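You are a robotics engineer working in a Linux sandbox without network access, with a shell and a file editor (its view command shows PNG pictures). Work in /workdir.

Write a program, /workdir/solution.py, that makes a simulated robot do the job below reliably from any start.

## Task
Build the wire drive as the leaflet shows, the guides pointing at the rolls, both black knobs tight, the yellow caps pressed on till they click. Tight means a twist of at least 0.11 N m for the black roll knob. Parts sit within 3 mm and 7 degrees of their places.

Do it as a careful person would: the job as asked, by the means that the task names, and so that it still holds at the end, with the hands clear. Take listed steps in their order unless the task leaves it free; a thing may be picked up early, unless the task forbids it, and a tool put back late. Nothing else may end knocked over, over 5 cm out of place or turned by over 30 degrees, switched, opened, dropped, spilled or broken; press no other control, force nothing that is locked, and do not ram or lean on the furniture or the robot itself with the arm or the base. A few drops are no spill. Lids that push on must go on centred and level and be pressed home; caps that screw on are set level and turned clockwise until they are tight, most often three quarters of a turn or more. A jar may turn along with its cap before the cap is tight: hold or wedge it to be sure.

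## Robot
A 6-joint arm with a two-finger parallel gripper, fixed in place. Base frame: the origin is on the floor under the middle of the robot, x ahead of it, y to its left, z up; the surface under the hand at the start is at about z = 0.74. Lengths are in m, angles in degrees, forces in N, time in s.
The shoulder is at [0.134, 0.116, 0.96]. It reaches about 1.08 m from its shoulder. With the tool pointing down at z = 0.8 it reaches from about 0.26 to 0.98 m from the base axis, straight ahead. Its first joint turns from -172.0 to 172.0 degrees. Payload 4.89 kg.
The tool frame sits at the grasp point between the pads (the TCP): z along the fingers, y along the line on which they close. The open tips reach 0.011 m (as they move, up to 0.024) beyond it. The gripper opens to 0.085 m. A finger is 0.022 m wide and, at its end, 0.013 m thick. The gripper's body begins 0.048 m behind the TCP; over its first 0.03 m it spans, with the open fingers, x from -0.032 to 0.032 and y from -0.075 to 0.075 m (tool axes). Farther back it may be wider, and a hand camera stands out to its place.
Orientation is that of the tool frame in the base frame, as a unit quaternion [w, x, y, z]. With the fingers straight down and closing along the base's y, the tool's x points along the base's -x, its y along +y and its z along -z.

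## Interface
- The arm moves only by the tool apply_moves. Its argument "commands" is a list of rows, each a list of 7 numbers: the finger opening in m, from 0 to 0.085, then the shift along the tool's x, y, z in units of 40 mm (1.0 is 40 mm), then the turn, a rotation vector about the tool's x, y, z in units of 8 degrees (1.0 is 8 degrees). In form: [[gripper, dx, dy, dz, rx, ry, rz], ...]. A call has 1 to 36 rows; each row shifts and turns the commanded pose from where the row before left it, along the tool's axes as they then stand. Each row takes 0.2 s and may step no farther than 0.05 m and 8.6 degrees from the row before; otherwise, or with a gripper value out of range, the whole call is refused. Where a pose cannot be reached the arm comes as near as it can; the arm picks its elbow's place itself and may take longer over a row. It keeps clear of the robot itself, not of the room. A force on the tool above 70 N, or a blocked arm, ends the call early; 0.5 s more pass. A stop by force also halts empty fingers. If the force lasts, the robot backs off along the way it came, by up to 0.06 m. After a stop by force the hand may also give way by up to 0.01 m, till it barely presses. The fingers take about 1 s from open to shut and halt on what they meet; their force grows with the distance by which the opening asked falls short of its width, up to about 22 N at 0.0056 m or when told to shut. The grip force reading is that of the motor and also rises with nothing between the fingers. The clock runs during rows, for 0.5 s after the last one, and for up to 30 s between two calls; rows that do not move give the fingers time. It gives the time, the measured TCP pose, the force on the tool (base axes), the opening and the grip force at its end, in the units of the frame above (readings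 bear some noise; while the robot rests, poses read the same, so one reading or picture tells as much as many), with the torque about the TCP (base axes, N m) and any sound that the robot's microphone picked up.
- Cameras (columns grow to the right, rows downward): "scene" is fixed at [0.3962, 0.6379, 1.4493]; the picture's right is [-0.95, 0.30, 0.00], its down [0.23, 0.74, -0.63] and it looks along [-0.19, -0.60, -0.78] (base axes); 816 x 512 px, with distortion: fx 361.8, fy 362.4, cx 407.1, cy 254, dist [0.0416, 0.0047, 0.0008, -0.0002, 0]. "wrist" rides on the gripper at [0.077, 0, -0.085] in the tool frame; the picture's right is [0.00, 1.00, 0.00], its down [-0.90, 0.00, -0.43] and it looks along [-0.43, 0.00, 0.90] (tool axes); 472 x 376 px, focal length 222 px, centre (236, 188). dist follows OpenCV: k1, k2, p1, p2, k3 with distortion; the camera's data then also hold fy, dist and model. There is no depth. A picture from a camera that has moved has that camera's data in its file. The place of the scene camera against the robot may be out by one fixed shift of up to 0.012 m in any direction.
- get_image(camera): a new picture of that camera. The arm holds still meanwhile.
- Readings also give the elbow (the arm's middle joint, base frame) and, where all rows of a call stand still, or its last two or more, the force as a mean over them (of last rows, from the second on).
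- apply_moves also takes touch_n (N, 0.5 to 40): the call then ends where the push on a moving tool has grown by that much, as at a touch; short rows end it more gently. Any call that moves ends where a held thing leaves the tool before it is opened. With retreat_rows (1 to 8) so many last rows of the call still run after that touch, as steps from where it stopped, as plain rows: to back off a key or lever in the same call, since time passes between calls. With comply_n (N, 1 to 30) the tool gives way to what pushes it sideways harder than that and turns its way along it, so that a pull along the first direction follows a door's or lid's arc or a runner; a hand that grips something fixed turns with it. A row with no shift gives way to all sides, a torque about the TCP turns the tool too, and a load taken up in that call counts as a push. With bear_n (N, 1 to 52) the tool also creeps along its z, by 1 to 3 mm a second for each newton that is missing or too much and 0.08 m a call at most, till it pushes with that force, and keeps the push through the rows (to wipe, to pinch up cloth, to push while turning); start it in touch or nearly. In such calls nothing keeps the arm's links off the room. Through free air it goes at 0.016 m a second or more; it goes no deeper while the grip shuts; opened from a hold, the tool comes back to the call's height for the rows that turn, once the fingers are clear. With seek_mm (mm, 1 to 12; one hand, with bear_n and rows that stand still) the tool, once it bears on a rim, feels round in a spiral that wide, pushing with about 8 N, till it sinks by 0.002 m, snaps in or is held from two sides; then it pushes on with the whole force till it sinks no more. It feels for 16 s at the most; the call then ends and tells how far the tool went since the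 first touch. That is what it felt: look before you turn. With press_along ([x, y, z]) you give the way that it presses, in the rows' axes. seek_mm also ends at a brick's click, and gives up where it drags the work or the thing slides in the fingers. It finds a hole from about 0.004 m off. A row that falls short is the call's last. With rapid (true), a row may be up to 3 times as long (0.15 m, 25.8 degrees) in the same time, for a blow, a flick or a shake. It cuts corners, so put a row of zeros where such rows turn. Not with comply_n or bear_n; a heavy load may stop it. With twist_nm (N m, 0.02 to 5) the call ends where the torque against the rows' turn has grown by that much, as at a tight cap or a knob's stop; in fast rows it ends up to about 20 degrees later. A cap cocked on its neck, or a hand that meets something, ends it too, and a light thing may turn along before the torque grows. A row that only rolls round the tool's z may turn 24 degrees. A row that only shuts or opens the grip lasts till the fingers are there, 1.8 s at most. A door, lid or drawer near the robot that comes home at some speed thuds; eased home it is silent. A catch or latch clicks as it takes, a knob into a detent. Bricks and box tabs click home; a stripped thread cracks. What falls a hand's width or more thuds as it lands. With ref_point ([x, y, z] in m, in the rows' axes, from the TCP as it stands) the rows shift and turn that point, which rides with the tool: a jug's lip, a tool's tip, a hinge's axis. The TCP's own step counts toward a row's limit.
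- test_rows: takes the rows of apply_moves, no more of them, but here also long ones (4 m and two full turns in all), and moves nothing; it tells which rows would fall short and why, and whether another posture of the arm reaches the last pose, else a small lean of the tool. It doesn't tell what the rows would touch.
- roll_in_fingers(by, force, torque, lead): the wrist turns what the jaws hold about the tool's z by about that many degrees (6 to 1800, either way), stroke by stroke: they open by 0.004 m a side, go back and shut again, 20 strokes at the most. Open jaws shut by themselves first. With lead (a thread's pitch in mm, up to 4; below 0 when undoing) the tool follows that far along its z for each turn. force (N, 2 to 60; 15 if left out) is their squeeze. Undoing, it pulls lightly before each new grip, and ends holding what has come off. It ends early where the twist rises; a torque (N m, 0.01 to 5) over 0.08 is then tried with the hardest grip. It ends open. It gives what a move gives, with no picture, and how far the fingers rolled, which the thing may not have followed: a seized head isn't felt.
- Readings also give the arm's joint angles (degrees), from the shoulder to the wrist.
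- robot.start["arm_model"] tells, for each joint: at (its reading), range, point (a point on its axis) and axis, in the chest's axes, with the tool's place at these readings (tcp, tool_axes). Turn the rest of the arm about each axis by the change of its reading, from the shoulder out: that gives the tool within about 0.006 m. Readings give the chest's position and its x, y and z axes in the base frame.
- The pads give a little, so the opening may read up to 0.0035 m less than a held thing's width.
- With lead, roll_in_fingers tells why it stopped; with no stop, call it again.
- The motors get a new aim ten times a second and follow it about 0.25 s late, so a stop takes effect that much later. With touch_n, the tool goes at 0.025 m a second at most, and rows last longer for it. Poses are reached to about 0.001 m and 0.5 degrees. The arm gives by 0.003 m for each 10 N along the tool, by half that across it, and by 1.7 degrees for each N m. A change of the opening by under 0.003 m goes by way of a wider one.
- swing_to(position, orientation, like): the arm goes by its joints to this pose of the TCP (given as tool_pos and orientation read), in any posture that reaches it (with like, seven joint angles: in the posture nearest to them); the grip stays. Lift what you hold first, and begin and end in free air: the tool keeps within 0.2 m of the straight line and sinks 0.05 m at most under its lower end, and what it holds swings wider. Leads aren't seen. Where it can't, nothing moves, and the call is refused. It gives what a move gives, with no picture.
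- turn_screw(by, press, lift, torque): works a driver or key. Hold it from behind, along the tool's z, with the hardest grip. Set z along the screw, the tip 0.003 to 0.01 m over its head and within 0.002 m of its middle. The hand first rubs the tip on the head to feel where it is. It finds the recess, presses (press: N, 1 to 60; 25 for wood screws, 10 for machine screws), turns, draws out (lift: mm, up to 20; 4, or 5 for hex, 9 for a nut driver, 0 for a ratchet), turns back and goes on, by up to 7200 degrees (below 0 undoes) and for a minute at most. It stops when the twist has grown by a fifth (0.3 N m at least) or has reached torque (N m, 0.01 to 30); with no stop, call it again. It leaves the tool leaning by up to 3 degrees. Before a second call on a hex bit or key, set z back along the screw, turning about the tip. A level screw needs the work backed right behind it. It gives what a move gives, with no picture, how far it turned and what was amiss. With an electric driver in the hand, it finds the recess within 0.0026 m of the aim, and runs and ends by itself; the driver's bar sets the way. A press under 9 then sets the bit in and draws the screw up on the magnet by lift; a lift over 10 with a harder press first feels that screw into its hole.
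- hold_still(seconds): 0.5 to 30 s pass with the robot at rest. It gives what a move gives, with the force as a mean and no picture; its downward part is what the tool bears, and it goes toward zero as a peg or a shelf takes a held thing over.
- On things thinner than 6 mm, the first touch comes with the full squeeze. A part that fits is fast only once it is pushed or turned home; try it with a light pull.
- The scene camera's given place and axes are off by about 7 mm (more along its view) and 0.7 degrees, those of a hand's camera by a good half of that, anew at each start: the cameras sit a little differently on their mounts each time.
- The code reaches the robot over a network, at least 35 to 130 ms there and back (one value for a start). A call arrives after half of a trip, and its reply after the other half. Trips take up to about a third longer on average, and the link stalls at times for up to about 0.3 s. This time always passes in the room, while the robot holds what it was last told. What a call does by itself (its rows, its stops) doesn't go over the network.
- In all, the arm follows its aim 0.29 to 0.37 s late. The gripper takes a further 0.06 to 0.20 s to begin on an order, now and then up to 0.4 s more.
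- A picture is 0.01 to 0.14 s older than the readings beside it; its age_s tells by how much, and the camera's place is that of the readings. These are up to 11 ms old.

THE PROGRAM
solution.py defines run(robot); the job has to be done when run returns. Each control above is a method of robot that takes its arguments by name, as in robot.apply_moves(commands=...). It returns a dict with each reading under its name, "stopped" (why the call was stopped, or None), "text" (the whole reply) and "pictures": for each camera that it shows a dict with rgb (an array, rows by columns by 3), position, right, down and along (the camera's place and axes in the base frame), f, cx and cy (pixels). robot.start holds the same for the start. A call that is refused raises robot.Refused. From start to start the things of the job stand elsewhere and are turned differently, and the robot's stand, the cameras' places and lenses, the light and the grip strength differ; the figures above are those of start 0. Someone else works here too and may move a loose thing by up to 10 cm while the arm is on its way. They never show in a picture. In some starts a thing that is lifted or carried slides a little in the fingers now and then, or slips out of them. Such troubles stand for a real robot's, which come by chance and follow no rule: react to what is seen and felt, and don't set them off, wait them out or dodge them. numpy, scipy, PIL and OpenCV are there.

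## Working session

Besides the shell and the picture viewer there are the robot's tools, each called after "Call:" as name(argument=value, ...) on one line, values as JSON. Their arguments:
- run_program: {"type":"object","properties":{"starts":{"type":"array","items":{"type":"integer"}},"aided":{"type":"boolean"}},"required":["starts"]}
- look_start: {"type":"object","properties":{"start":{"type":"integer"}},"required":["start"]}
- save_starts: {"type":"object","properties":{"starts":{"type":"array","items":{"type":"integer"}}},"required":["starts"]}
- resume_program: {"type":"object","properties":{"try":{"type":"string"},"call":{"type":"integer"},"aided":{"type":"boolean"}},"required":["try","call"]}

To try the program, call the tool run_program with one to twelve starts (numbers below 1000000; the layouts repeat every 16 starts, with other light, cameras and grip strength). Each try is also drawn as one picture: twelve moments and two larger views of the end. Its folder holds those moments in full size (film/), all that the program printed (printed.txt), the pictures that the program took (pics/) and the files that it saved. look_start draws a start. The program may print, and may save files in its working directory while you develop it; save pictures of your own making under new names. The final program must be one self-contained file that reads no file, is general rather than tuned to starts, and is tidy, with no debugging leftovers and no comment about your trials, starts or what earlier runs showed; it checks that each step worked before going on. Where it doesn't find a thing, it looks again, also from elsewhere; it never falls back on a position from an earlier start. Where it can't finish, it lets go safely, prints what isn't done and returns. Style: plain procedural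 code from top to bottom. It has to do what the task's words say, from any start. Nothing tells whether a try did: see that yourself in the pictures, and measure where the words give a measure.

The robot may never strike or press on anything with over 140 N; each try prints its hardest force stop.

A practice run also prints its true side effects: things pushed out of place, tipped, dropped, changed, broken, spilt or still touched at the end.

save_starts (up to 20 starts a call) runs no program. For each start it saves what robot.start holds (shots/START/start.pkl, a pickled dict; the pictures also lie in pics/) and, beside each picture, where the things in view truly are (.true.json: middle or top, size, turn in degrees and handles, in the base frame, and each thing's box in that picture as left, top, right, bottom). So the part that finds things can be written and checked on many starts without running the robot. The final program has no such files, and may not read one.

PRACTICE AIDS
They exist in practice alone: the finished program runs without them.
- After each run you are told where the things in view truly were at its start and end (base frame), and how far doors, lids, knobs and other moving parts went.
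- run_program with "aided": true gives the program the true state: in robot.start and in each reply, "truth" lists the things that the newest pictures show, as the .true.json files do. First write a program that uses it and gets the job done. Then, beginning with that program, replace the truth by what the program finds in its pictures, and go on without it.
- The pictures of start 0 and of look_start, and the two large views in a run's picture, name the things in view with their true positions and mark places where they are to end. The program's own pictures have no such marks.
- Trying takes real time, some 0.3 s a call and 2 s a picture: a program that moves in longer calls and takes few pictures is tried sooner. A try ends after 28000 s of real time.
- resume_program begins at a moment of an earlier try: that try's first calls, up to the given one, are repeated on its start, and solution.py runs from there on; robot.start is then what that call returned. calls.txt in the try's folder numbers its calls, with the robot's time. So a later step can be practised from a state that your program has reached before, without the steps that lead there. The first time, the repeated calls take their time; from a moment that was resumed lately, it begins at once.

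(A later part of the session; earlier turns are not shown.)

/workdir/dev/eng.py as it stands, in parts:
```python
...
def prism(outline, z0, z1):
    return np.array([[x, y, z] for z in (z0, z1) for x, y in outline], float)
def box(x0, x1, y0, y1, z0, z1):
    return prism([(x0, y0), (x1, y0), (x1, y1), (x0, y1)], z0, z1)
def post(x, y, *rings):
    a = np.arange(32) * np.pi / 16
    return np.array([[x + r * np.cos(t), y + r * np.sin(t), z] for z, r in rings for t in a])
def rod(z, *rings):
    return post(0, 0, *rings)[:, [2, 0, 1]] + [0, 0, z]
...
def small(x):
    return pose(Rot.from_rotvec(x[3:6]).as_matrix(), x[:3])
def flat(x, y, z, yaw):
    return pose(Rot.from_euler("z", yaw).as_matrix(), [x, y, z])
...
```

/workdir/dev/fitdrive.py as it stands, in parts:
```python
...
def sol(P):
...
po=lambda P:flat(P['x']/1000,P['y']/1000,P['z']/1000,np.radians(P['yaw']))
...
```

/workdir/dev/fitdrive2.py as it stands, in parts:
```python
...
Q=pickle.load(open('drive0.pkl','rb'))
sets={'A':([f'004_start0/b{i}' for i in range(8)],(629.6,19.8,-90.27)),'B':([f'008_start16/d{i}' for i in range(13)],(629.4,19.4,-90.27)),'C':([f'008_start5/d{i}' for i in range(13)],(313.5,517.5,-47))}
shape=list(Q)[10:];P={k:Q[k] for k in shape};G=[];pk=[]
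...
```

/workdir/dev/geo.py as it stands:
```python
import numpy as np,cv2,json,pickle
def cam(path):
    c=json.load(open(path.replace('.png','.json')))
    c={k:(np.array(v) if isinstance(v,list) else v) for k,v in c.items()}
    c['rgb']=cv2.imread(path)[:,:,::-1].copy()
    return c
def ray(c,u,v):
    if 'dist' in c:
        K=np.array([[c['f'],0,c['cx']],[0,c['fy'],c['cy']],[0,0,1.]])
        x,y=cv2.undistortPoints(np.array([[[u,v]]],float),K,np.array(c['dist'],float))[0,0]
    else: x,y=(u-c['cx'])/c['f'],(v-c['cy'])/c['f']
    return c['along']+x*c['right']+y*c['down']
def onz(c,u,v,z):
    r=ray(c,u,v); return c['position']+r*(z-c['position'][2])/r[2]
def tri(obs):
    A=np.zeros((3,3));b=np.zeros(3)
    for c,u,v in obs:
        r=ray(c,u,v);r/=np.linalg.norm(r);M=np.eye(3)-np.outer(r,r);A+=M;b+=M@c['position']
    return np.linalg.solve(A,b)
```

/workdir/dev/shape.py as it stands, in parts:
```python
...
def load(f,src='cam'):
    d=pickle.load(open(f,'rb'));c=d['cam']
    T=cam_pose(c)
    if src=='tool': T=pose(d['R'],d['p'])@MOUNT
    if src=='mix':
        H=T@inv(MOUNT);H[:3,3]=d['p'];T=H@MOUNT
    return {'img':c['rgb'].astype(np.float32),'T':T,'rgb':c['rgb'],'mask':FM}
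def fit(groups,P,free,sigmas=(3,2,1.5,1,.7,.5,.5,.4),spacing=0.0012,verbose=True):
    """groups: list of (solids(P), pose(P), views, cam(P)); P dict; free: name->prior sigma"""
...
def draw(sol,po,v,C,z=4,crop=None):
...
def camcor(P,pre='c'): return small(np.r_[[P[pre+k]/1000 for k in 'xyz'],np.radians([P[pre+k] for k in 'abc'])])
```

```bash
cd /workdir/dev; python3 -c "
import pickle
for s in ('16','5'): print(pickle.load(open(f'../runs/008_start{s}/d0.pkl','rb'))['p'])
"; cat ../runs/008_start16/pics/000_wrist.json; sed -i "s/'B':(\[f'008_start16\/d{i}' for i in range(13)\],(629.4,19.4,-90.27)),//" fitdrive2.py; export OMP_NUM_THREADS=1; time python3 fitdrive2.py
```

```text
[0.3464 0.5476 1.0742]
[0.3463 0.5485 1.0736]
{"position": [0.4531, 0.3238, 1.1657], "right": [-0.0005, 1.0, 0.0026], "down": [0.9021, -0.0007, 0.4316], "along": [0.4316, 0.0025, -0.9021], "f": 222.0, "cx": 236.0, "cy": 188.0, "age_s": 0.04}n 8177 med |r| 0.266 inl 0.394
{'Ax': 629.58, 'Ay': 19.74, 'Az': 811.92, 'Aw': -90.27, 'Acx': 0.01, 'Acy': 1.94, 'Acz': -0.95, 'Aca': 0.41, 'Acb': -0.29, 'Acc': 0.39}
n 12900 med |r| 0.590 inl 0.114
{'Cx': 311.72, 'Cy': 508.7, 'Cz': 813.1, 'Cw': -44.6, 'Ccx': 0.6, 'Ccy': 3.27, 'Ccz': -7.57, 'Cca': -0.05, 'Ccb': 0.1, 'Ccc': -0.57}
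n 25679 med |r| 0.320 inl 0.243
{'pw': 110.04, 'pf': -47.45, 'pb': 114.78, 'pt': 7.69, 'pi': 4.36, 'po': 89.57, 'p0': 48.16, 'p1': 75.18, 'ph': 9.59, 'sv': 18.49, 'su': 8.45, 'sw': 7.53, 'st': 2.77, 'sh': 6.45, 'sf': 5.24, 's0': 15.41, 'c0': 76.01, 'c1': 95.67, 'cw': 10.32, 'ci': 5.34, 'ch': 18.37, 'cf': 10.35, 'cm': 15.18, 'cj': 7.09, 'tu': 68.44, 't0': 84.55, 't1': 106.77, 'tw': 10.72, 'ti': 6.6, 'th': 19.15, 'tf': 12.34, 'tm': 15.9, 'tj': 6.97, 'fv': -21.13, 'fr': 3.89, 'fh': 21.76, 'fc': 0.74, 'gu': 31.88, 'gr': 4.86, 'gh': 21.98, 'gc': 0.31, 'tr': 2.77, 'tt': 30.1, 'vu': 16.01, 'vv': 64.04, 'vr': 3.9, 'vh': 35.17, 'vc': 1.51, 'Ax': 628.76, 'Ay': 19.95, 'Az': 812.18, 'Aw': -90.45, 'Acx': 0.48, 'Acy': 1.97, 'Acz': -4.88, 'Aca': 0.42, 'Acb': -0.42, 'Acc': 0.54, 'Cx': 311.32, 'Cy': 507.99, 'Cz': 812.96, 'Cw': -44.78, 'Ccx': 1.16, 'Ccy': 3.43, 'Ccz': -10.86, 'Cca': -0.24, 'Ccb': -0.03, 'Ccc': -0.35}
n 25614 med |r| 0.310 inl 0.245
{'pw': 110.06, 'pf': -47.39, 'pb': 114.81, 'pt': 7.58, 'pi': 4.38, 'po': 89.56, 'p0': 48.16, 'p1': 75.2, 'ph': 9.59, 'sv': 18.51, 'su': 8.43, 'sw': 7.53, 'st': 2.78, 'sh': 6.47, 'sf': 5.31, 's0': 15.43, 'c0': 76.03, 'c1': 95.75, 'cw': 10.34, 'ci': 5.44, 'ch': 18.37, 'cf': 10.43, 'cm': 16.33, 'cj': 7.1, 'tu': 68.35, 't0': 84.58, 't1': 106.82, 'tw': 10.62, 'ti': 6.68, 'th': 19.15, 'tf': 12.38, 'tm': 15.98, 'tj': 6.9, 'fv': -21.12, 'fr': 3.89, 'fh': 21.63, 'fc': 0.81, 'gu': 31.88, 'gr': 4.85, 'gh': 21.69, 'gc': 0.13, 'tr': 2.73, 'tt': 30.14, 'vu': 15.97, 'vv': 64.06, 'vr': 3.92, 'vh': 35.3, 'vc': 1.71, 'Ax': 628.74, 'Ay': 19.97, 'Az': 812.16, 'Aw': -90.46, 'Acx': 0.46, 'Acy': 2.01, 'Acz': -4.88, 'Aca': 0.43, 'Acb': -0.41, 'Acc': 0.56, 'Cx': 311.32, 'Cy': 507.84, 'Cz': 813.0, 'Cw': -44.9, 'Ccx': 1.55, 'Ccy': 3.33, 'Ccz': -10.62, 'Cca': -0.25, 'Ccb':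 -0.13, 'Ccc': -0.25}
A [ 0.06 -0.22  0.37  0.1 ] A [-0.07  0.02 -0.15  0.01] A [-0.21  0.16  0.21 -0.05] A [ 0.15  0.05 -0.1   0.01] A [-0.07  0.04  0.03 -0.04] A [-0.13  0.05  0.12  0.03] A [ 0.04 -0.11 -0.21 -0.04] A [-0.05 -0.47 -0.21 -0.01] C [-0.66  0.3   1.38 -0.05] C [ 0.13  0.51 -1.37 -0.07] C [ 0.02  0.52 -1.77 -0.05] C [ 0.4   0.9  -1.65  0.04] C [ 0.02 -0.03 -0.39  0.01] C [-0.27  0.47 -0.23 -0.05] C [ 0.02 -0.06  0.31  0.08] C [ 0.11 -0.07  0.32 -0.02] C [-0.29 -0.24  2.94  0.02] C [ 0.16 -0.05  0.2  -0.02] C [ 0.7   0.05 -2.35  0.05] C [ 0.38 -0.36 -0.11  0.04] C [-0.04 -0.07  0.4  -0.01] 
real	0m54.234s
user	0m52.660s
sys	0m0.843s
```

```bash
cd /workdir/dev; python3 -c "
from fitdrive import *
Q=pickle.load(open('drive0.pkl','rb'));Q.update(x=311.7,y=508.7,yaw=-44.6)
V=[load(f'/workdir/runs/008_start5/d{i}.pkl') for i in (1,5)]
cv2.imwrite('/workdir/v/a.jpg',np.hstack([draw(sol(Q),po(Q),v,np.eye(4),2,(50,0,420,260)) for v in V]))
"
```

```text
(no output)
```

View /workdir/v/a.jpg

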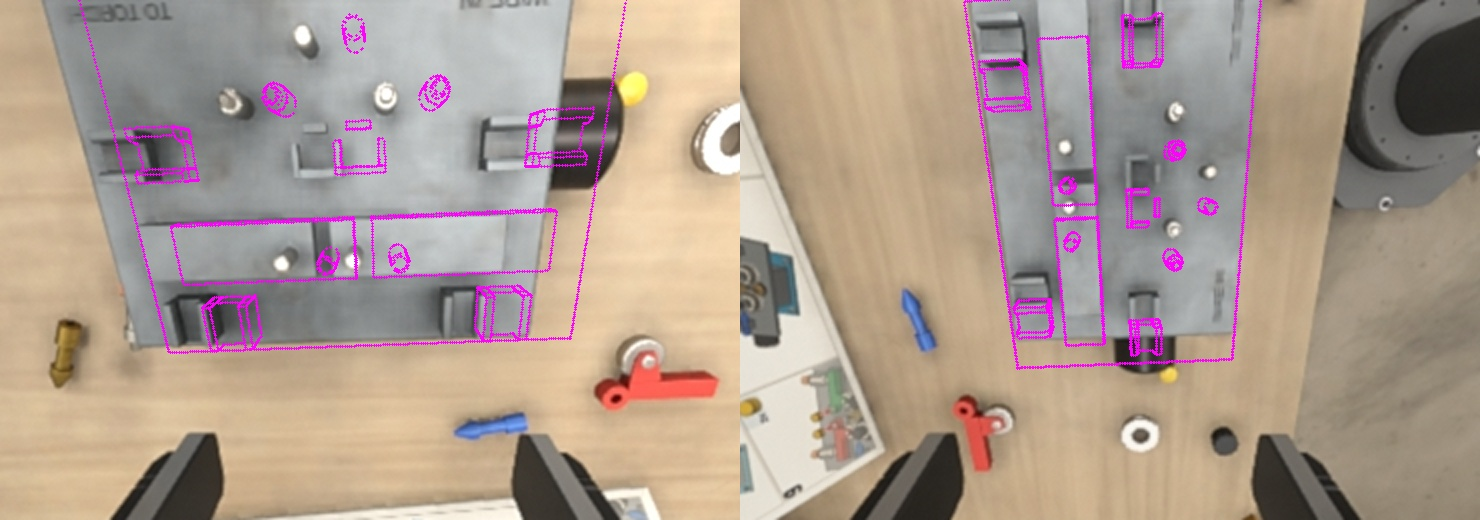

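```bash
cd /workdir/dev; sed -i "s/(313.5,517.5,-47)/(325.3,495.4,-44.6)/" fitdrive2.py; export OMP_NUM_THREADS=1; time python3 fitdrive2.py
```

```text
n 8177 med |r| 0.266 inl 0.394
{'Ax': 629.58, 'Ay': 19.74, 'Az': 811.92, 'Aw': -90.27, 'Acx': 0.01, 'Acy': 1.94, 'Acz': -0.95, 'Aca': 0.41, 'Acb': -0.29, 'Acc': 0.39}
n 12650 med |r| 0.435 inl 0.296
{'Cx': 325.46, 'Cy': 495.05, 'Cz': 810.88, 'Cw': -44.77, 'Ccx': 1.75, 'Ccy': 2.68, 'Ccz': -6.59, 'Cca': -0.06, 'Ccb': -0.2, 'Ccc': -0.39}
n 25241 med |r| 0.290 inl 0.387
{'pw': 110.22, 'pf': -47.33, 'pb': 114.76, 'pt': 7.26, 'pi': 4.37, 'po': 89.19, 'p0': 48.14, 'p1': 75.14, 'ph': 9.69, 'sv': 18.45, 'su': 8.45, 'sw': 7.59, 'st': 2.8, 'sh': 6.52, 'sf': 5.25, 's0': 15.38, 'c0': 76.03, 'c1': 95.71, 'cw': 10.29, 'ci': 5.37, 'ch': 18.32, 'cf': 10.31, 'cm': 14.48, 'cj': 7.02, 'tu': 69.34, 't0': 84.5, 't1': 107.18, 'tw': 9.73, 'ti': 5.67, 'th': 19.26, 'tf': 12.53, 'tm': 15.34, 'tj': 5.93, 'fv': -21.15, 'fr': 3.83, 'fh': 21.37, 'fc': 0.94, 'gu': 31.92, 'gr': 4.79, 'gh': 21.9, 'gc': 0.3, 'tr': 2.6, 'tt': 30.21, 'vu': 15.98, 'vv': 64.02, 'vr': 3.87, 'vh': 34.6, 'vc': 0.93, 'Ax': 628.77, 'Ay': 19.93, 'Az': 812.16, 'Aw': -90.42, 'Acx': 0.42, 'Acy': 1.88, 'Acz': -4.9, 'Aca': 0.39, 'Acb': -0.4, 'Acc': 0.53, 'Cx': 325.21, 'Cy': 494.32, 'Cz': 812.15, 'Cw': -44.85, 'Ccx': 1.81, 'Ccy': 3.54, 'Ccz': -11.06, 'Cca': -0.19, 'Ccb': -0.22, 'Ccc': -0.32}
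n 25283 med |r| 0.283 inl 0.394
{'pw': 110.35, 'pf': -47.36, 'pb': 114.89, 'pt': 7.17, 'pi': 4.37, 'po': 89.29, 'p0': 48.21, 'p1': 75.24, 'ph': 9.7, 'sv': 18.49, 'su': 8.43, 'sw': 7.6, 'st': 2.81, 'sh': 6.55, 'sf': 5.25, 's0': 15.41, 'c0': 76.1, 'c1': 95.82, 'cw': 10.3, 'ci': 5.4, 'ch': 18.36, 'cf': 10.34, 'cm': 14.65, 'cj': 7.02, 'tu': 69.95, 't0': 84.63, 't1': 107.33, 'tw': 10.27, 'ti': 6.4, 'th': 19.5, 'tf': 12.53, 'tm': 15.34, 'tj': 5.27, 'fv': -21.17, 'fr': 3.83, 'fh': 21.24, 'fc': 0.88, 'gu': 31.93, 'gr': 4.79, 'gh': 21.93, 'gc': 0.28, 'tr': 2.62, 'tt': 30.19, 'vu': 15.99, 'vv': 64.1, 'vr': 3.87, 'vh': 34.59, 'vc': 0.87, 'Ax': 628.71, 'Ay': 19.94, 'Az': 812.15, 'Aw': -90.43, 'Acx': 0.43, 'Acy': 1.83, 'Acz': -5.1, 'Aca': 0.38, 'Acb': -0.4, 'Acc': 0.53, 'Cx': 325.19, 'Cy': 494.26, 'Cz': 812.17, 'Cw': -44.84, 'Ccx': 1.83, 'Ccy': 3.57, 'Ccz': -11.27, 'Cca': -0.2, 'Ccb': -0.22, 'Ccc': -0.33}
A [ 0.08 -0.3   0.9   0.12] A [-0.09 -0.06 -0.06  0.02] A [-0.23  0.14  0.06 -0.04] A [ 0.15 -0.09  0.07 -0.01] A [-0.06  0.11 -0.02 -0.04] A [-0.09  0.05  0.04  0.01] A [ 0.06 -0.1  -0.14 -0.04] A [-0.03 -0.22  0.05  0.01] C [-0.59 -0.14  1.8   0.01] C [-0.09  0.05  0.22 -0.01] C [ 0.1  -0.15 -0.29 -0.01] C [ 0.07  0.14 -0.22 -0.02] C [-0.01 -0.12  0.26  0.  ] C [-0.11  0.17  1.41  0.  ] C [ 0.06  0.04  0.15 -0.02] C [-0.09  0.07  0.22  0.04] C [-0.07  0.28  1.38 -0.02] C [ 0.07 -0.01  0.03  0.01] C [ 0.27 -0.11 -0.42  0.02] C [ 0.33 -0.22 -0.41 -0.05] C [-0.   -0.02 -0.23  0.03] 
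real	0m56.084s
user	0m53.723s
sys	0m1.429s
```

```bash
cd /workdir/dev; cat > fitdrive3.py <<'E'
from fitdrive import *
P=pickle.load(open('drive1.pkl','rb'))
sets={'A':[f'004_start0/b{i}' for i in range(8)],'C':[f'008_start5/d{i}' for i in range(13)]}
shape=[k for k in P if k[0] not in 'AC'];G=[]
P.update(tw=10.3,ti=5.4,tj=7,tu=70,Af=0,Cf=0,Ag=0,Cg=0,Aa=0,Ab=0,Ca=0,Cb=0)
pk=[k for k in P if k[0] in 'AC']
for s,fs in sets.items():
    V=[load(f'/workdir/runs/{f}.pkl') for f in fs]
    G.append((sol,lambda P,s=s:flat(P[s+'x']/1000,P[s+'y']/1000,P[s+'z']/1000,np.radians(P[s+'w']))@small(np.radians([0,0,0,P[s+'a'],P[s+'b'],0])),V,lambda P,i,s=s:camcor(P,s+'c')@np.diag([1-P[s+'f']/100,1-P[s+'f']/100-P[s+'g']/100,1,1])))
for rep in range(2):
    P=fit(G,P,{**{k:2 for k in shape},**{k:5 for k in pk}},sigmas=(1,.7,.7,.5,.5,.5),spacing=.0025)
print({k:round(float(v),2) for k,v in P.items()})
pickle.dump(P,open('drive2.pkl','wb'))
for (s,_),g in zip(sets.items(),G):
  for v in g[2]:
    R=fit([(g[0],g[1],[v],g[3])],P,{s+'x':3,s+'y':3,s+'z':3,s+'w':3},sigmas=(1,.7,.5,.5),spacing=.002,verbose=False)
    print(s,np.array([R[s+k]-P[s+k] for k in 'xyzw']).round(2),end=' ')
E
export OMP_NUM_THREADS=1; time python3 fitdrive3.py
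```

```text
n 25231 med |r| 0.270 inl 0.406
n 25317 med |r| 0.270 inl 0.405
{'pw': 110.69, 'pf': -48.13, 'pb': 115.18, 'pt': 6.06, 'pi': 4.39, 'po': 89.54, 'p0': 48.31, 'p1': 75.36, 'ph': 9.73, 'sv': 18.54, 'su': 8.51, 'sw': 7.63, 'st': 2.73, 'sh': 6.65, 'sf': 5.23, 's0': 15.43, 'c0': 76.24, 'c1': 95.89, 'cw': 10.31, 'ci': 5.4, 'ch': 18.52, 'cf': 10.46, 'cm': 15.38, 'cj': 7.02, 'tu': 69.96, 't0': 84.71, 't1': 107.55, 'tw': 10.29, 'ti': 5.76, 'th': 21.2, 'tf': 12.64, 'tm': 15.41, 'tj': 6.95, 'fv': -21.16, 'fr': 3.83, 'fh': 21.31, 'fc': 1.01, 'gu': 31.99, 'gr': 4.77, 'gh': 21.89, 'gc': 0.22, 'tr': 2.66, 'tt': 30.31, 'vu': 16.02, 'vv': 64.2, 'vr': 3.89, 'vh': 34.85, 'vc': 0.89, 'Ax': 628.66, 'Ay': 19.93, 'Az': 811.93, 'Aw': -90.42, 'Acx': 0.42, 'Acy': 2.41, 'Acz': -3.74, 'Aca': 0.56, 'Acb': -0.4, 'Acc': 0.52, 'Cx': 325.14, 'Cy': 494.17, 'Cz': 812.28, 'Cw': -44.87, 'Ccx': 1.79, 'Ccy': 3.63, 'Ccz': -11.37, 'Cca': -0.2, 'Ccb': -0.2, 'Ccc': -0.3, 'Af': -0.94, 'Cf': -0.11, 'Ag': -0.12, 'Cg': 0.1, 'Aa': 0.18, 'Ab': 0.01, 'Ca': -0.19, 'Cb': 0.14}
A [-0.14 -0.33  1.39  0.08] A [-0.08  0.01 -0.23 -0.01] A [-0.02  0.08 -0.04  0.02] A [ 0.11 -0.01  0.17 -0.03] A [-0.03  0.1  -0.11 -0.05] A [-0.14  0.03  0.13  0.01] A [ 0.01  0.06 -0.   -0.04] A [ 0.01 -0.44 -0.35  0.02] C [-0.34  0.02  0.61  0.05] C [-0.12  0.08 -0.   -0.  ] C [ 0.06 -0.13 -0.21  0.  ] C [ 0.14  0.19 -0.5   0.02] C [ 0.06 -0.13  0.04  0.05] C [-0.05  0.25  0.29  0.03] C [ 0.04  0.    0.23 -0.01] C [-0.1  -0.03  0.1  -0.02] C [-0.12  0.15  1.33 -0.02] C [ 0.04  0.04  0.16 -0.02] C [ 0.27 -0.11 -0.31  0.01] C [ 0.21 -0.13 -0.22 -0.02] C [-0.02  0.07  0.14  0.01] 
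real	0m50.495s
user	0m48.931s
sys	0m0.725s
```

```bash
cd /workdir/dev; cat > fitparts.py <<'E'
from shape import *
D=pickle.load(open('drive2.pkl','rb'));D['Ccz']=-11.2;C=camcor(D,'Cc')
def O(P): return type('o',(),P)
def ring(x,y,z,r): return post(x,y,(z-.3,r),(z+.02,r))
def arm(P,s):
    g=O(P);tab=[(g.x0,g.y0),(g.t1,g.y0),(g.t2,g.ty),(g.t3,g.ty),(g.x0,g.t4)]
    L=[post(0,0,(0,g.r),(g.hb,g.r)),ring(0,0,g.hb,g.b),box(g.x0,g.x1,g.y0,g.y1,0,g.h),prism(tab,g.tz,g.h),post(g.rx,g.ry,(g.r0,g.rr),(g.r1,g.rr)),post(g.rx,g.ry,(g.h,g.sr),(g.sh,g.sr))]
    return [l*[s,1,1] for l in L]
AP=dict(r=8.7,hb=17,b=4.2,x0=7.5,x1=70,y0=-13,y1=1,h=17,tz=14.5,t1=28,t2=20,ty=-36,t3=10,t4=-30,rx=16,ry=-30,r0=1,r1=13,rr=14,sr=4.3,sh=19)
M={'gear':(lambda P:[post(0,0,(0,P['r']),(P['h'],P['r'])),post(0,0,(P['h'],P['r2']),(P['h2'],P['r2'])),ring(0,0,P['h2'],P['b'])],dict(r=22.5,h=9,r2=9,h2=21.5,b=5.2),['005_start5/gear%d'%i for i in range(3)],(-65,775,0)),
'block':(lambda P:[box(-P['a'],P['a'],-P['b'],P['b'],0,P['h']),post(0,0,(P['h'],P['r']),(P['h2'],P['r']))],dict(a=8,b=7,h=30,r=3.7,h2=33),['005_start5/block%d'%i for i in range(3)],(-5,676,85)),
'roll':(lambda P:[post(0,0,(0,P['r']),(P['h'],P['r'])),ring(0,0,P['h'],P['b'])],dict(r=18.5,h=12,b=9.5),['006_start5/roll%d'%i for i in range(3)],(591,247,0)),
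'knob':(lambda P:[post(0,0,(0,P['r']),(P['h'],P['r'])),post(0,0,(P['h'],P['r2']),(P['h2'],P['r2']))],dict(r=11,h=12,r2=12,h2=19),['006_start5/knob%d'%i for i in range(3)],(501,230,0)),
'cap':(lambda P:[post(0,0,(0,P['r']),(P['h'],P['r']))],dict(r=7.8,h=14),['006_start5/cap%d'%i for i in range(3)],(724,183,0)),
'brass':(lambda P:[rod(7.2,(-28,P['r']),(P['a'],P['r'])),rod(7.2,(P['a'],P['w']),(P['b'],P['w'])),rod(7.2,(P['b'],P['r']),(P['c'],P['r']),(P['d'],P['t']))],dict(r=7,a=-12,w=5,b=9,c=16,d=28,t=2),['006_start5/brass0'],(574,453,-163)),
'tens':(lambda P:[rod(7.4,(-28,P['r']),(P['a'],P['r'])),rod(7.4,(P['a'],P['w']),(P['b'],P['w'])),rod(7.4,(P['b'],P['r2']),(P['c'],P['r2'])),rod(7.4,(P['c'],P['t']),(P['d'],P['t']))],dict(r=7.5,a=-13,w=5.3,b=11,c=19,d=28,t=3.5,r2=7.3),['006_start5/tens%d'%i for i in range(3)],(598,349,-78)),
'green':(lambda P:arm(P,1),AP,[f'006_start5/green{k}{i}' for i in range(3) for k in('','_')],(617,117,-178)),
'red':(lambda P:arm(P,-1),AP,[f'006_start5/red{i}' for i in range(3)],(281,779,-44)),
}
M['pinion']=(M['gear'][0],dict(r=13,h=9,r2=7,h2=21,b=4.2),['006_start5/pinion%d'%i for i in range(3)],(125,887,0))
po=lambda P:flat(P['x']/1000,P['y']/1000,P['z']/1000,np.radians(P['yaw']))
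import io,contextlib
ims=[]
for k,(sol,P,fs,(x,y,yaw)) in M.items():
    V=[load(f'/workdir/runs/{f}.pkl') for f in fs];G=[(sol,po,V,lambda P,i:C)];best=None
    for a in ([0,180] if k in('brass','tens','green','red') else [0]):
        Q=dict(P,x=x,y=y,z=740,yaw=yaw+a)
        if k in('green','red'):
            o=po(Q)[:3,:3]@[30.7*(1 if k=='green' else -1),-17.7,0];Q['x']-=o[0];Q['y']-=o[1]
        b=io.StringIO()
        with contextlib.redirect_stdout(b): Q=fit(G,Q,dict(x=3,y=3,yaw=3),sigmas=(5,4,3,2,1.5),spacing=.0008)
        sc=float(b.getvalue().split()[-1])
        if best is None or sc>best[0]: best=sc,Q
    Q=fit(G,best[1],{**{q:1.5 for q in P},'x':3,'y':3,'yaw':2,'z':.3},sigmas=(2,2,1.5,1.5,1,1,.7,.7,.5,.5),spacing=.0005)
    print(k,{q:round(float(v),1) for q,v in Q.items()})
    for v in V[-2:]:
        im=draw(sol(Q),po(Q),v,C,3 if k in('green','red') else 4);im=im[:300,:420];ims.append(np.pad(im,((0,300-im.shape[0]),(0,420-im.shape[1]),(0,0))))
ims=[ims[i] for i in(0,1,3,5,7,10,11,13,14,16,17,18)]
cv2.imwrite('/workdir/v/a.jpg',np.vstack([np.hstack(ims[i:i+4]) for i in range(0,12,4)]))
E
time python3 fitparts.py
```

```text
n 1970 med |r| 0.337 inl 0.343
gear {'r': 24.8, 'h': 8.9, 'r2': 9.0, 'h2': 20.7, 'b': 5.3, 'x': -65.0, 'y': 774.5, 'z': 740.4, 'yaw': 1.5}
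n 840 med |r| 0.157 inl 0.531
block {'a': 8.0, 'b': 6.8, 'h': 28.7, 'r': 3.8, 'h2': 31.7, 'x': -4.9, 'y': 675.3, 'z': 740.4, 'yaw': 85.2}
n 1339 med |r| 0.189 inl 0.508
roll {'r': 18.3, 'h': 11.4, 'b': 9.5, 'x': 591.2, 'y': 246.6, 'z': 740.0, 'yaw': -0.6}
n 841 med |r| 0.237 inl 0.425
knob {'r': 11.7, 'h': 7.9, 'r2': 12.5, 'h2': 16.9, 'x': 500.6, 'y': 229.8, 'z': 740.5, 'yaw': 0.3}
n 489 med |r| 0.148 inl 0.571
cap {'r': 8.0, 'h': 11.4, 'x': 724.3, 'y': 182.4, 'z': 740.0, 'yaw': -0.3}
n 456 med |r| 0.204 inl 0.334
brass {'r': 6.6, 'a': -12.6, 'w': 4.4, 'b': 8.3, 'c': 19.0, 'd': 25.5, 't': 1.2, 'x': 569.3, 'y': 451.5, 'z': 740.0, 'yaw': -163.0}
n 1400 med |r| 0.212 inl 0.274
tens {'r': 7.6, 'a': -12.2, 'w': 5.0, 'b': 11.6, 'c': 19.7, 'd': 27.4, 't': 2.9, 'r2': 6.4, 'x': 598.6, 'y': 346.2, 'z': 739.6, 'yaw': -77.4}
n 7275 med |r| 0.340 inl 0.342
green {'r': 9.6, 'hb': 15.6, 'b': 4.2, 'x0': 7.9, 'x1': 71.6, 'y0': -12.9, 'y1': 1.5, 'h': 15.6, 'tz': 15.3, 't1': 30.1, 't2': 21.0, 'ty': -36.6, 't3': 11.3, 't4': -30.8, 'rx': 16.4, 'ry': -29.4, 'r0': 0.1, 'r1': 12.7, 'rr': 14.1, 'sr': 4.3, 'sh': 18.0, 'x': 648.4, 'y': 100.4, 'z': 739.8, 'yaw': -177.3}
n 3593 med |r| 0.257 inl 0.395
red {'r': 9.9, 'hb': 15.1, 'b': 4.5, 'x0': 7.9, 'x1': 71.6, 'y0': -12.8, 'y1': 2.2, 'h': 15.1, 'tz': 12.8, 't1': 30.2, 't2': 21.0, 'ty': -36.5, 't3': 11.1, 't4': -29.5, 'rx': 15.5, 'ry': -29.9, 'r0': 0.7, 'r1': 11.5, 'rr': 14.5, 'sr': 4.4, 'sh': 18.0, 'x': 315.2, 'y': 769.7, 'z': 740.4, 'yaw': -43.8}
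n 1308 med |r| 0.327 inl 0.331
pinion {'r': 13.3, 'h': 10.3, 'r2': 8.0, 'h2': 20.2, 'b': 4.5, 'x': 125.6, 'y': 886.1, 'z': 739.8, 'yaw': -2.8}
real	0m14.136s
user	0m15.740s
sys	0m0.232s
```

View /workdir/v/a.jpg

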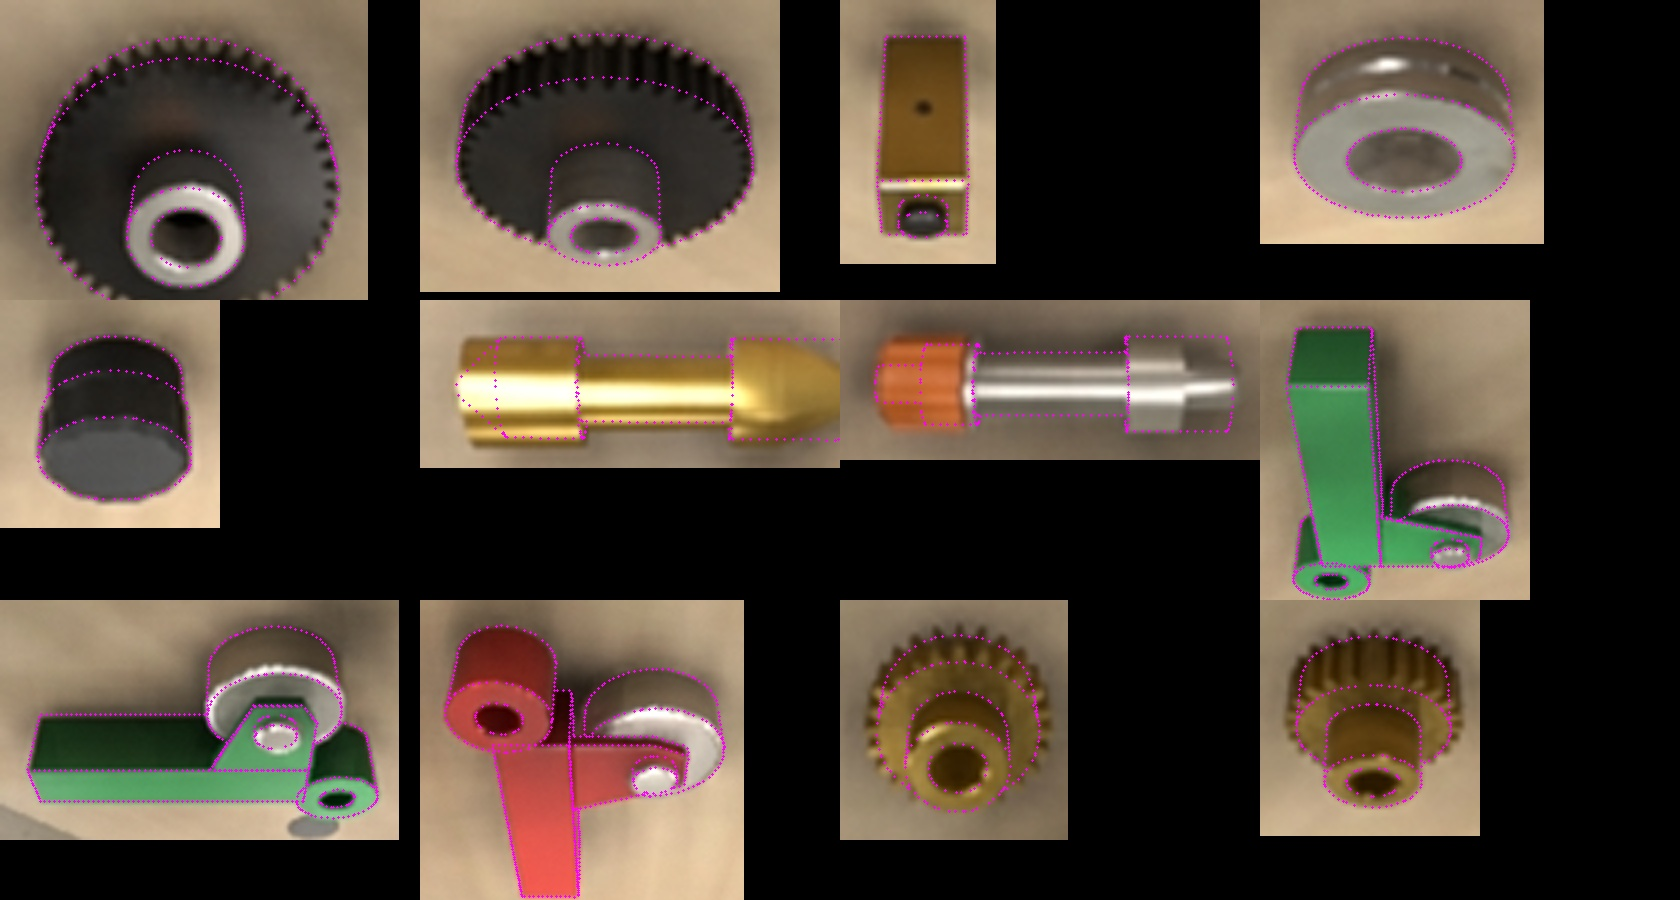

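```bash
cd /workdir
cd dev; cat > t2.py <<'E'
from fitparts import M,C,po
E
python3 - <<'E'
s=open('/workdir/dev/fitparts.py').read()
s=s.replace("for k,(sol,P,fs,(x,y,yaw)) in M.items():","for k,(sol,P,fs,(x,y,yaw)) in M.items():\n    if k not in('brass','tens'): continue").replace("[0,180] if k in('brass','tens','green','red') else [0]","[180]").replace("ims=[ims[i] for i in(0,1,3,5,7,10,11,13,14,16,17,18)]\n","").replace("np.vstack([np.hstack(ims[i:i+4]) for i in range(0,12,4)])","np.hstack(ims)[:170]")
open('/workdir/dev/fitparts2.py','w').write(s)
E
python3 fitparts2.py; python3 - <<'E'
import sys;sys.path.insert(0,'/workdir/dev')
from geo import *
# colour statistics of wood / plate in wrist start pictures
for s in range(16):
    d=pickle.load(open(f'/workdir/shots/{s}/start.pkl','rb'))
    out=[]
    for cn in('wrist','scene'):
        c=d['pictures'][cn];th=json.load(open(f'/workdir/shots/{s}/pics/000_{cn}.true.json'))['things'];px=[]
        for t in th:
            if 'box' in t:
                l,tp,r,b=t['box'];px.append(np.median(c['rgb'][max(tp-12,0):b+12,max(l-12,0):r+12].reshape(-1,3),0))
        m=np.median(px,0) if px else np.ones(3);out+=[m,np.log(m[[0,2]]/m[1]).round(2)]
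    print(s,*out)
E
```

```text
n 427 med |r| 0.198 inl 0.448
brass {'r': 6.6, 'a': -12.4, 'w': 4.4, 'b': 8.4, 'c': 17.2, 'd': 28.0, 't': 1.9, 'x': 573.2, 'y': 452.7, 'z': 740.0, 'yaw': 16.8}
n 1369 med |r| 0.333 inl 0.304
tens {'r': 6.8, 'a': -13.5, 'w': 4.3, 'b': 10.6, 'c': 18.9, 'd': 27.2, 't': 2.7, 'r2': 6.4, 'x': 599.0, 'y': 348.0, 'z': 739.9, 'yaw': 101.5}
0 [162. 143. 111.] [ 0.12 -0.25] [167.   145.25 115.  ] [ 0.14 -0.23]
1 [195. 172. 136.] [ 0.13 -0.23] [210.5 169.5 125. ] [ 0.22 -0.3 ]
2 [205. 185. 153.] [ 0.1  -0.19] [209.  169.  136.5] [ 0.21 -0.21]
3 [212. 189. 150.] [ 0.11 -0.23] [229.5 200.5 162. ] [ 0.14 -0.21]
4 [200. 182. 149.] [ 0.09 -0.2 ] [214.5 174.5 134.5] [ 0.21 -0.26]
5 [210.  184.  152.5] [ 0.13 -0.19] [175.  155.5 136. ] [ 0.12 -0.13]
6 [219.5 185.5 144. ] [ 0.17 -0.25] [172.5 145.  112.5] [ 0.17 -0.25]
7 [206. 175. 139.] [ 0.16 -0.23] [173. 154. 128.] [ 0.12 -0.18]
8 [187. 169. 136.] [ 0.1  -0.22] [181.  161.5 129.5] [ 0.11 -0.22]
9 [235. 208. 158.] [ 0.12 -0.27] [199. 168. 128.] [ 0.17 -0.27]
10 [185.5 158.5 132. ] [ 0.16 -0.18] [198.5  169.75 131.  ] [ 0.16 -0.26]
11 [236. 204. 173.] [ 0.15 -0.16] [189.5 171.5 151. ] [ 0.1  -0.13]
12 [167. 146. 114.] [ 0.13 -0.25] [158.5 143.  115. ] [ 0.1  -0.22]
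13 [180.5 161.  139.5] [ 0.11 -0.14] [180.  162.5 137.5] [ 0.1  -0.17]
14 [186.5 152.5 117. ] [ 0.2  -0.26] [216.  176.5 138. ] [ 0.2  -0.25]
15 [176.5 145.5 106. ] [ 0.19 -0.32] [172. 151. 114.] [ 0.13 -0.28]
```

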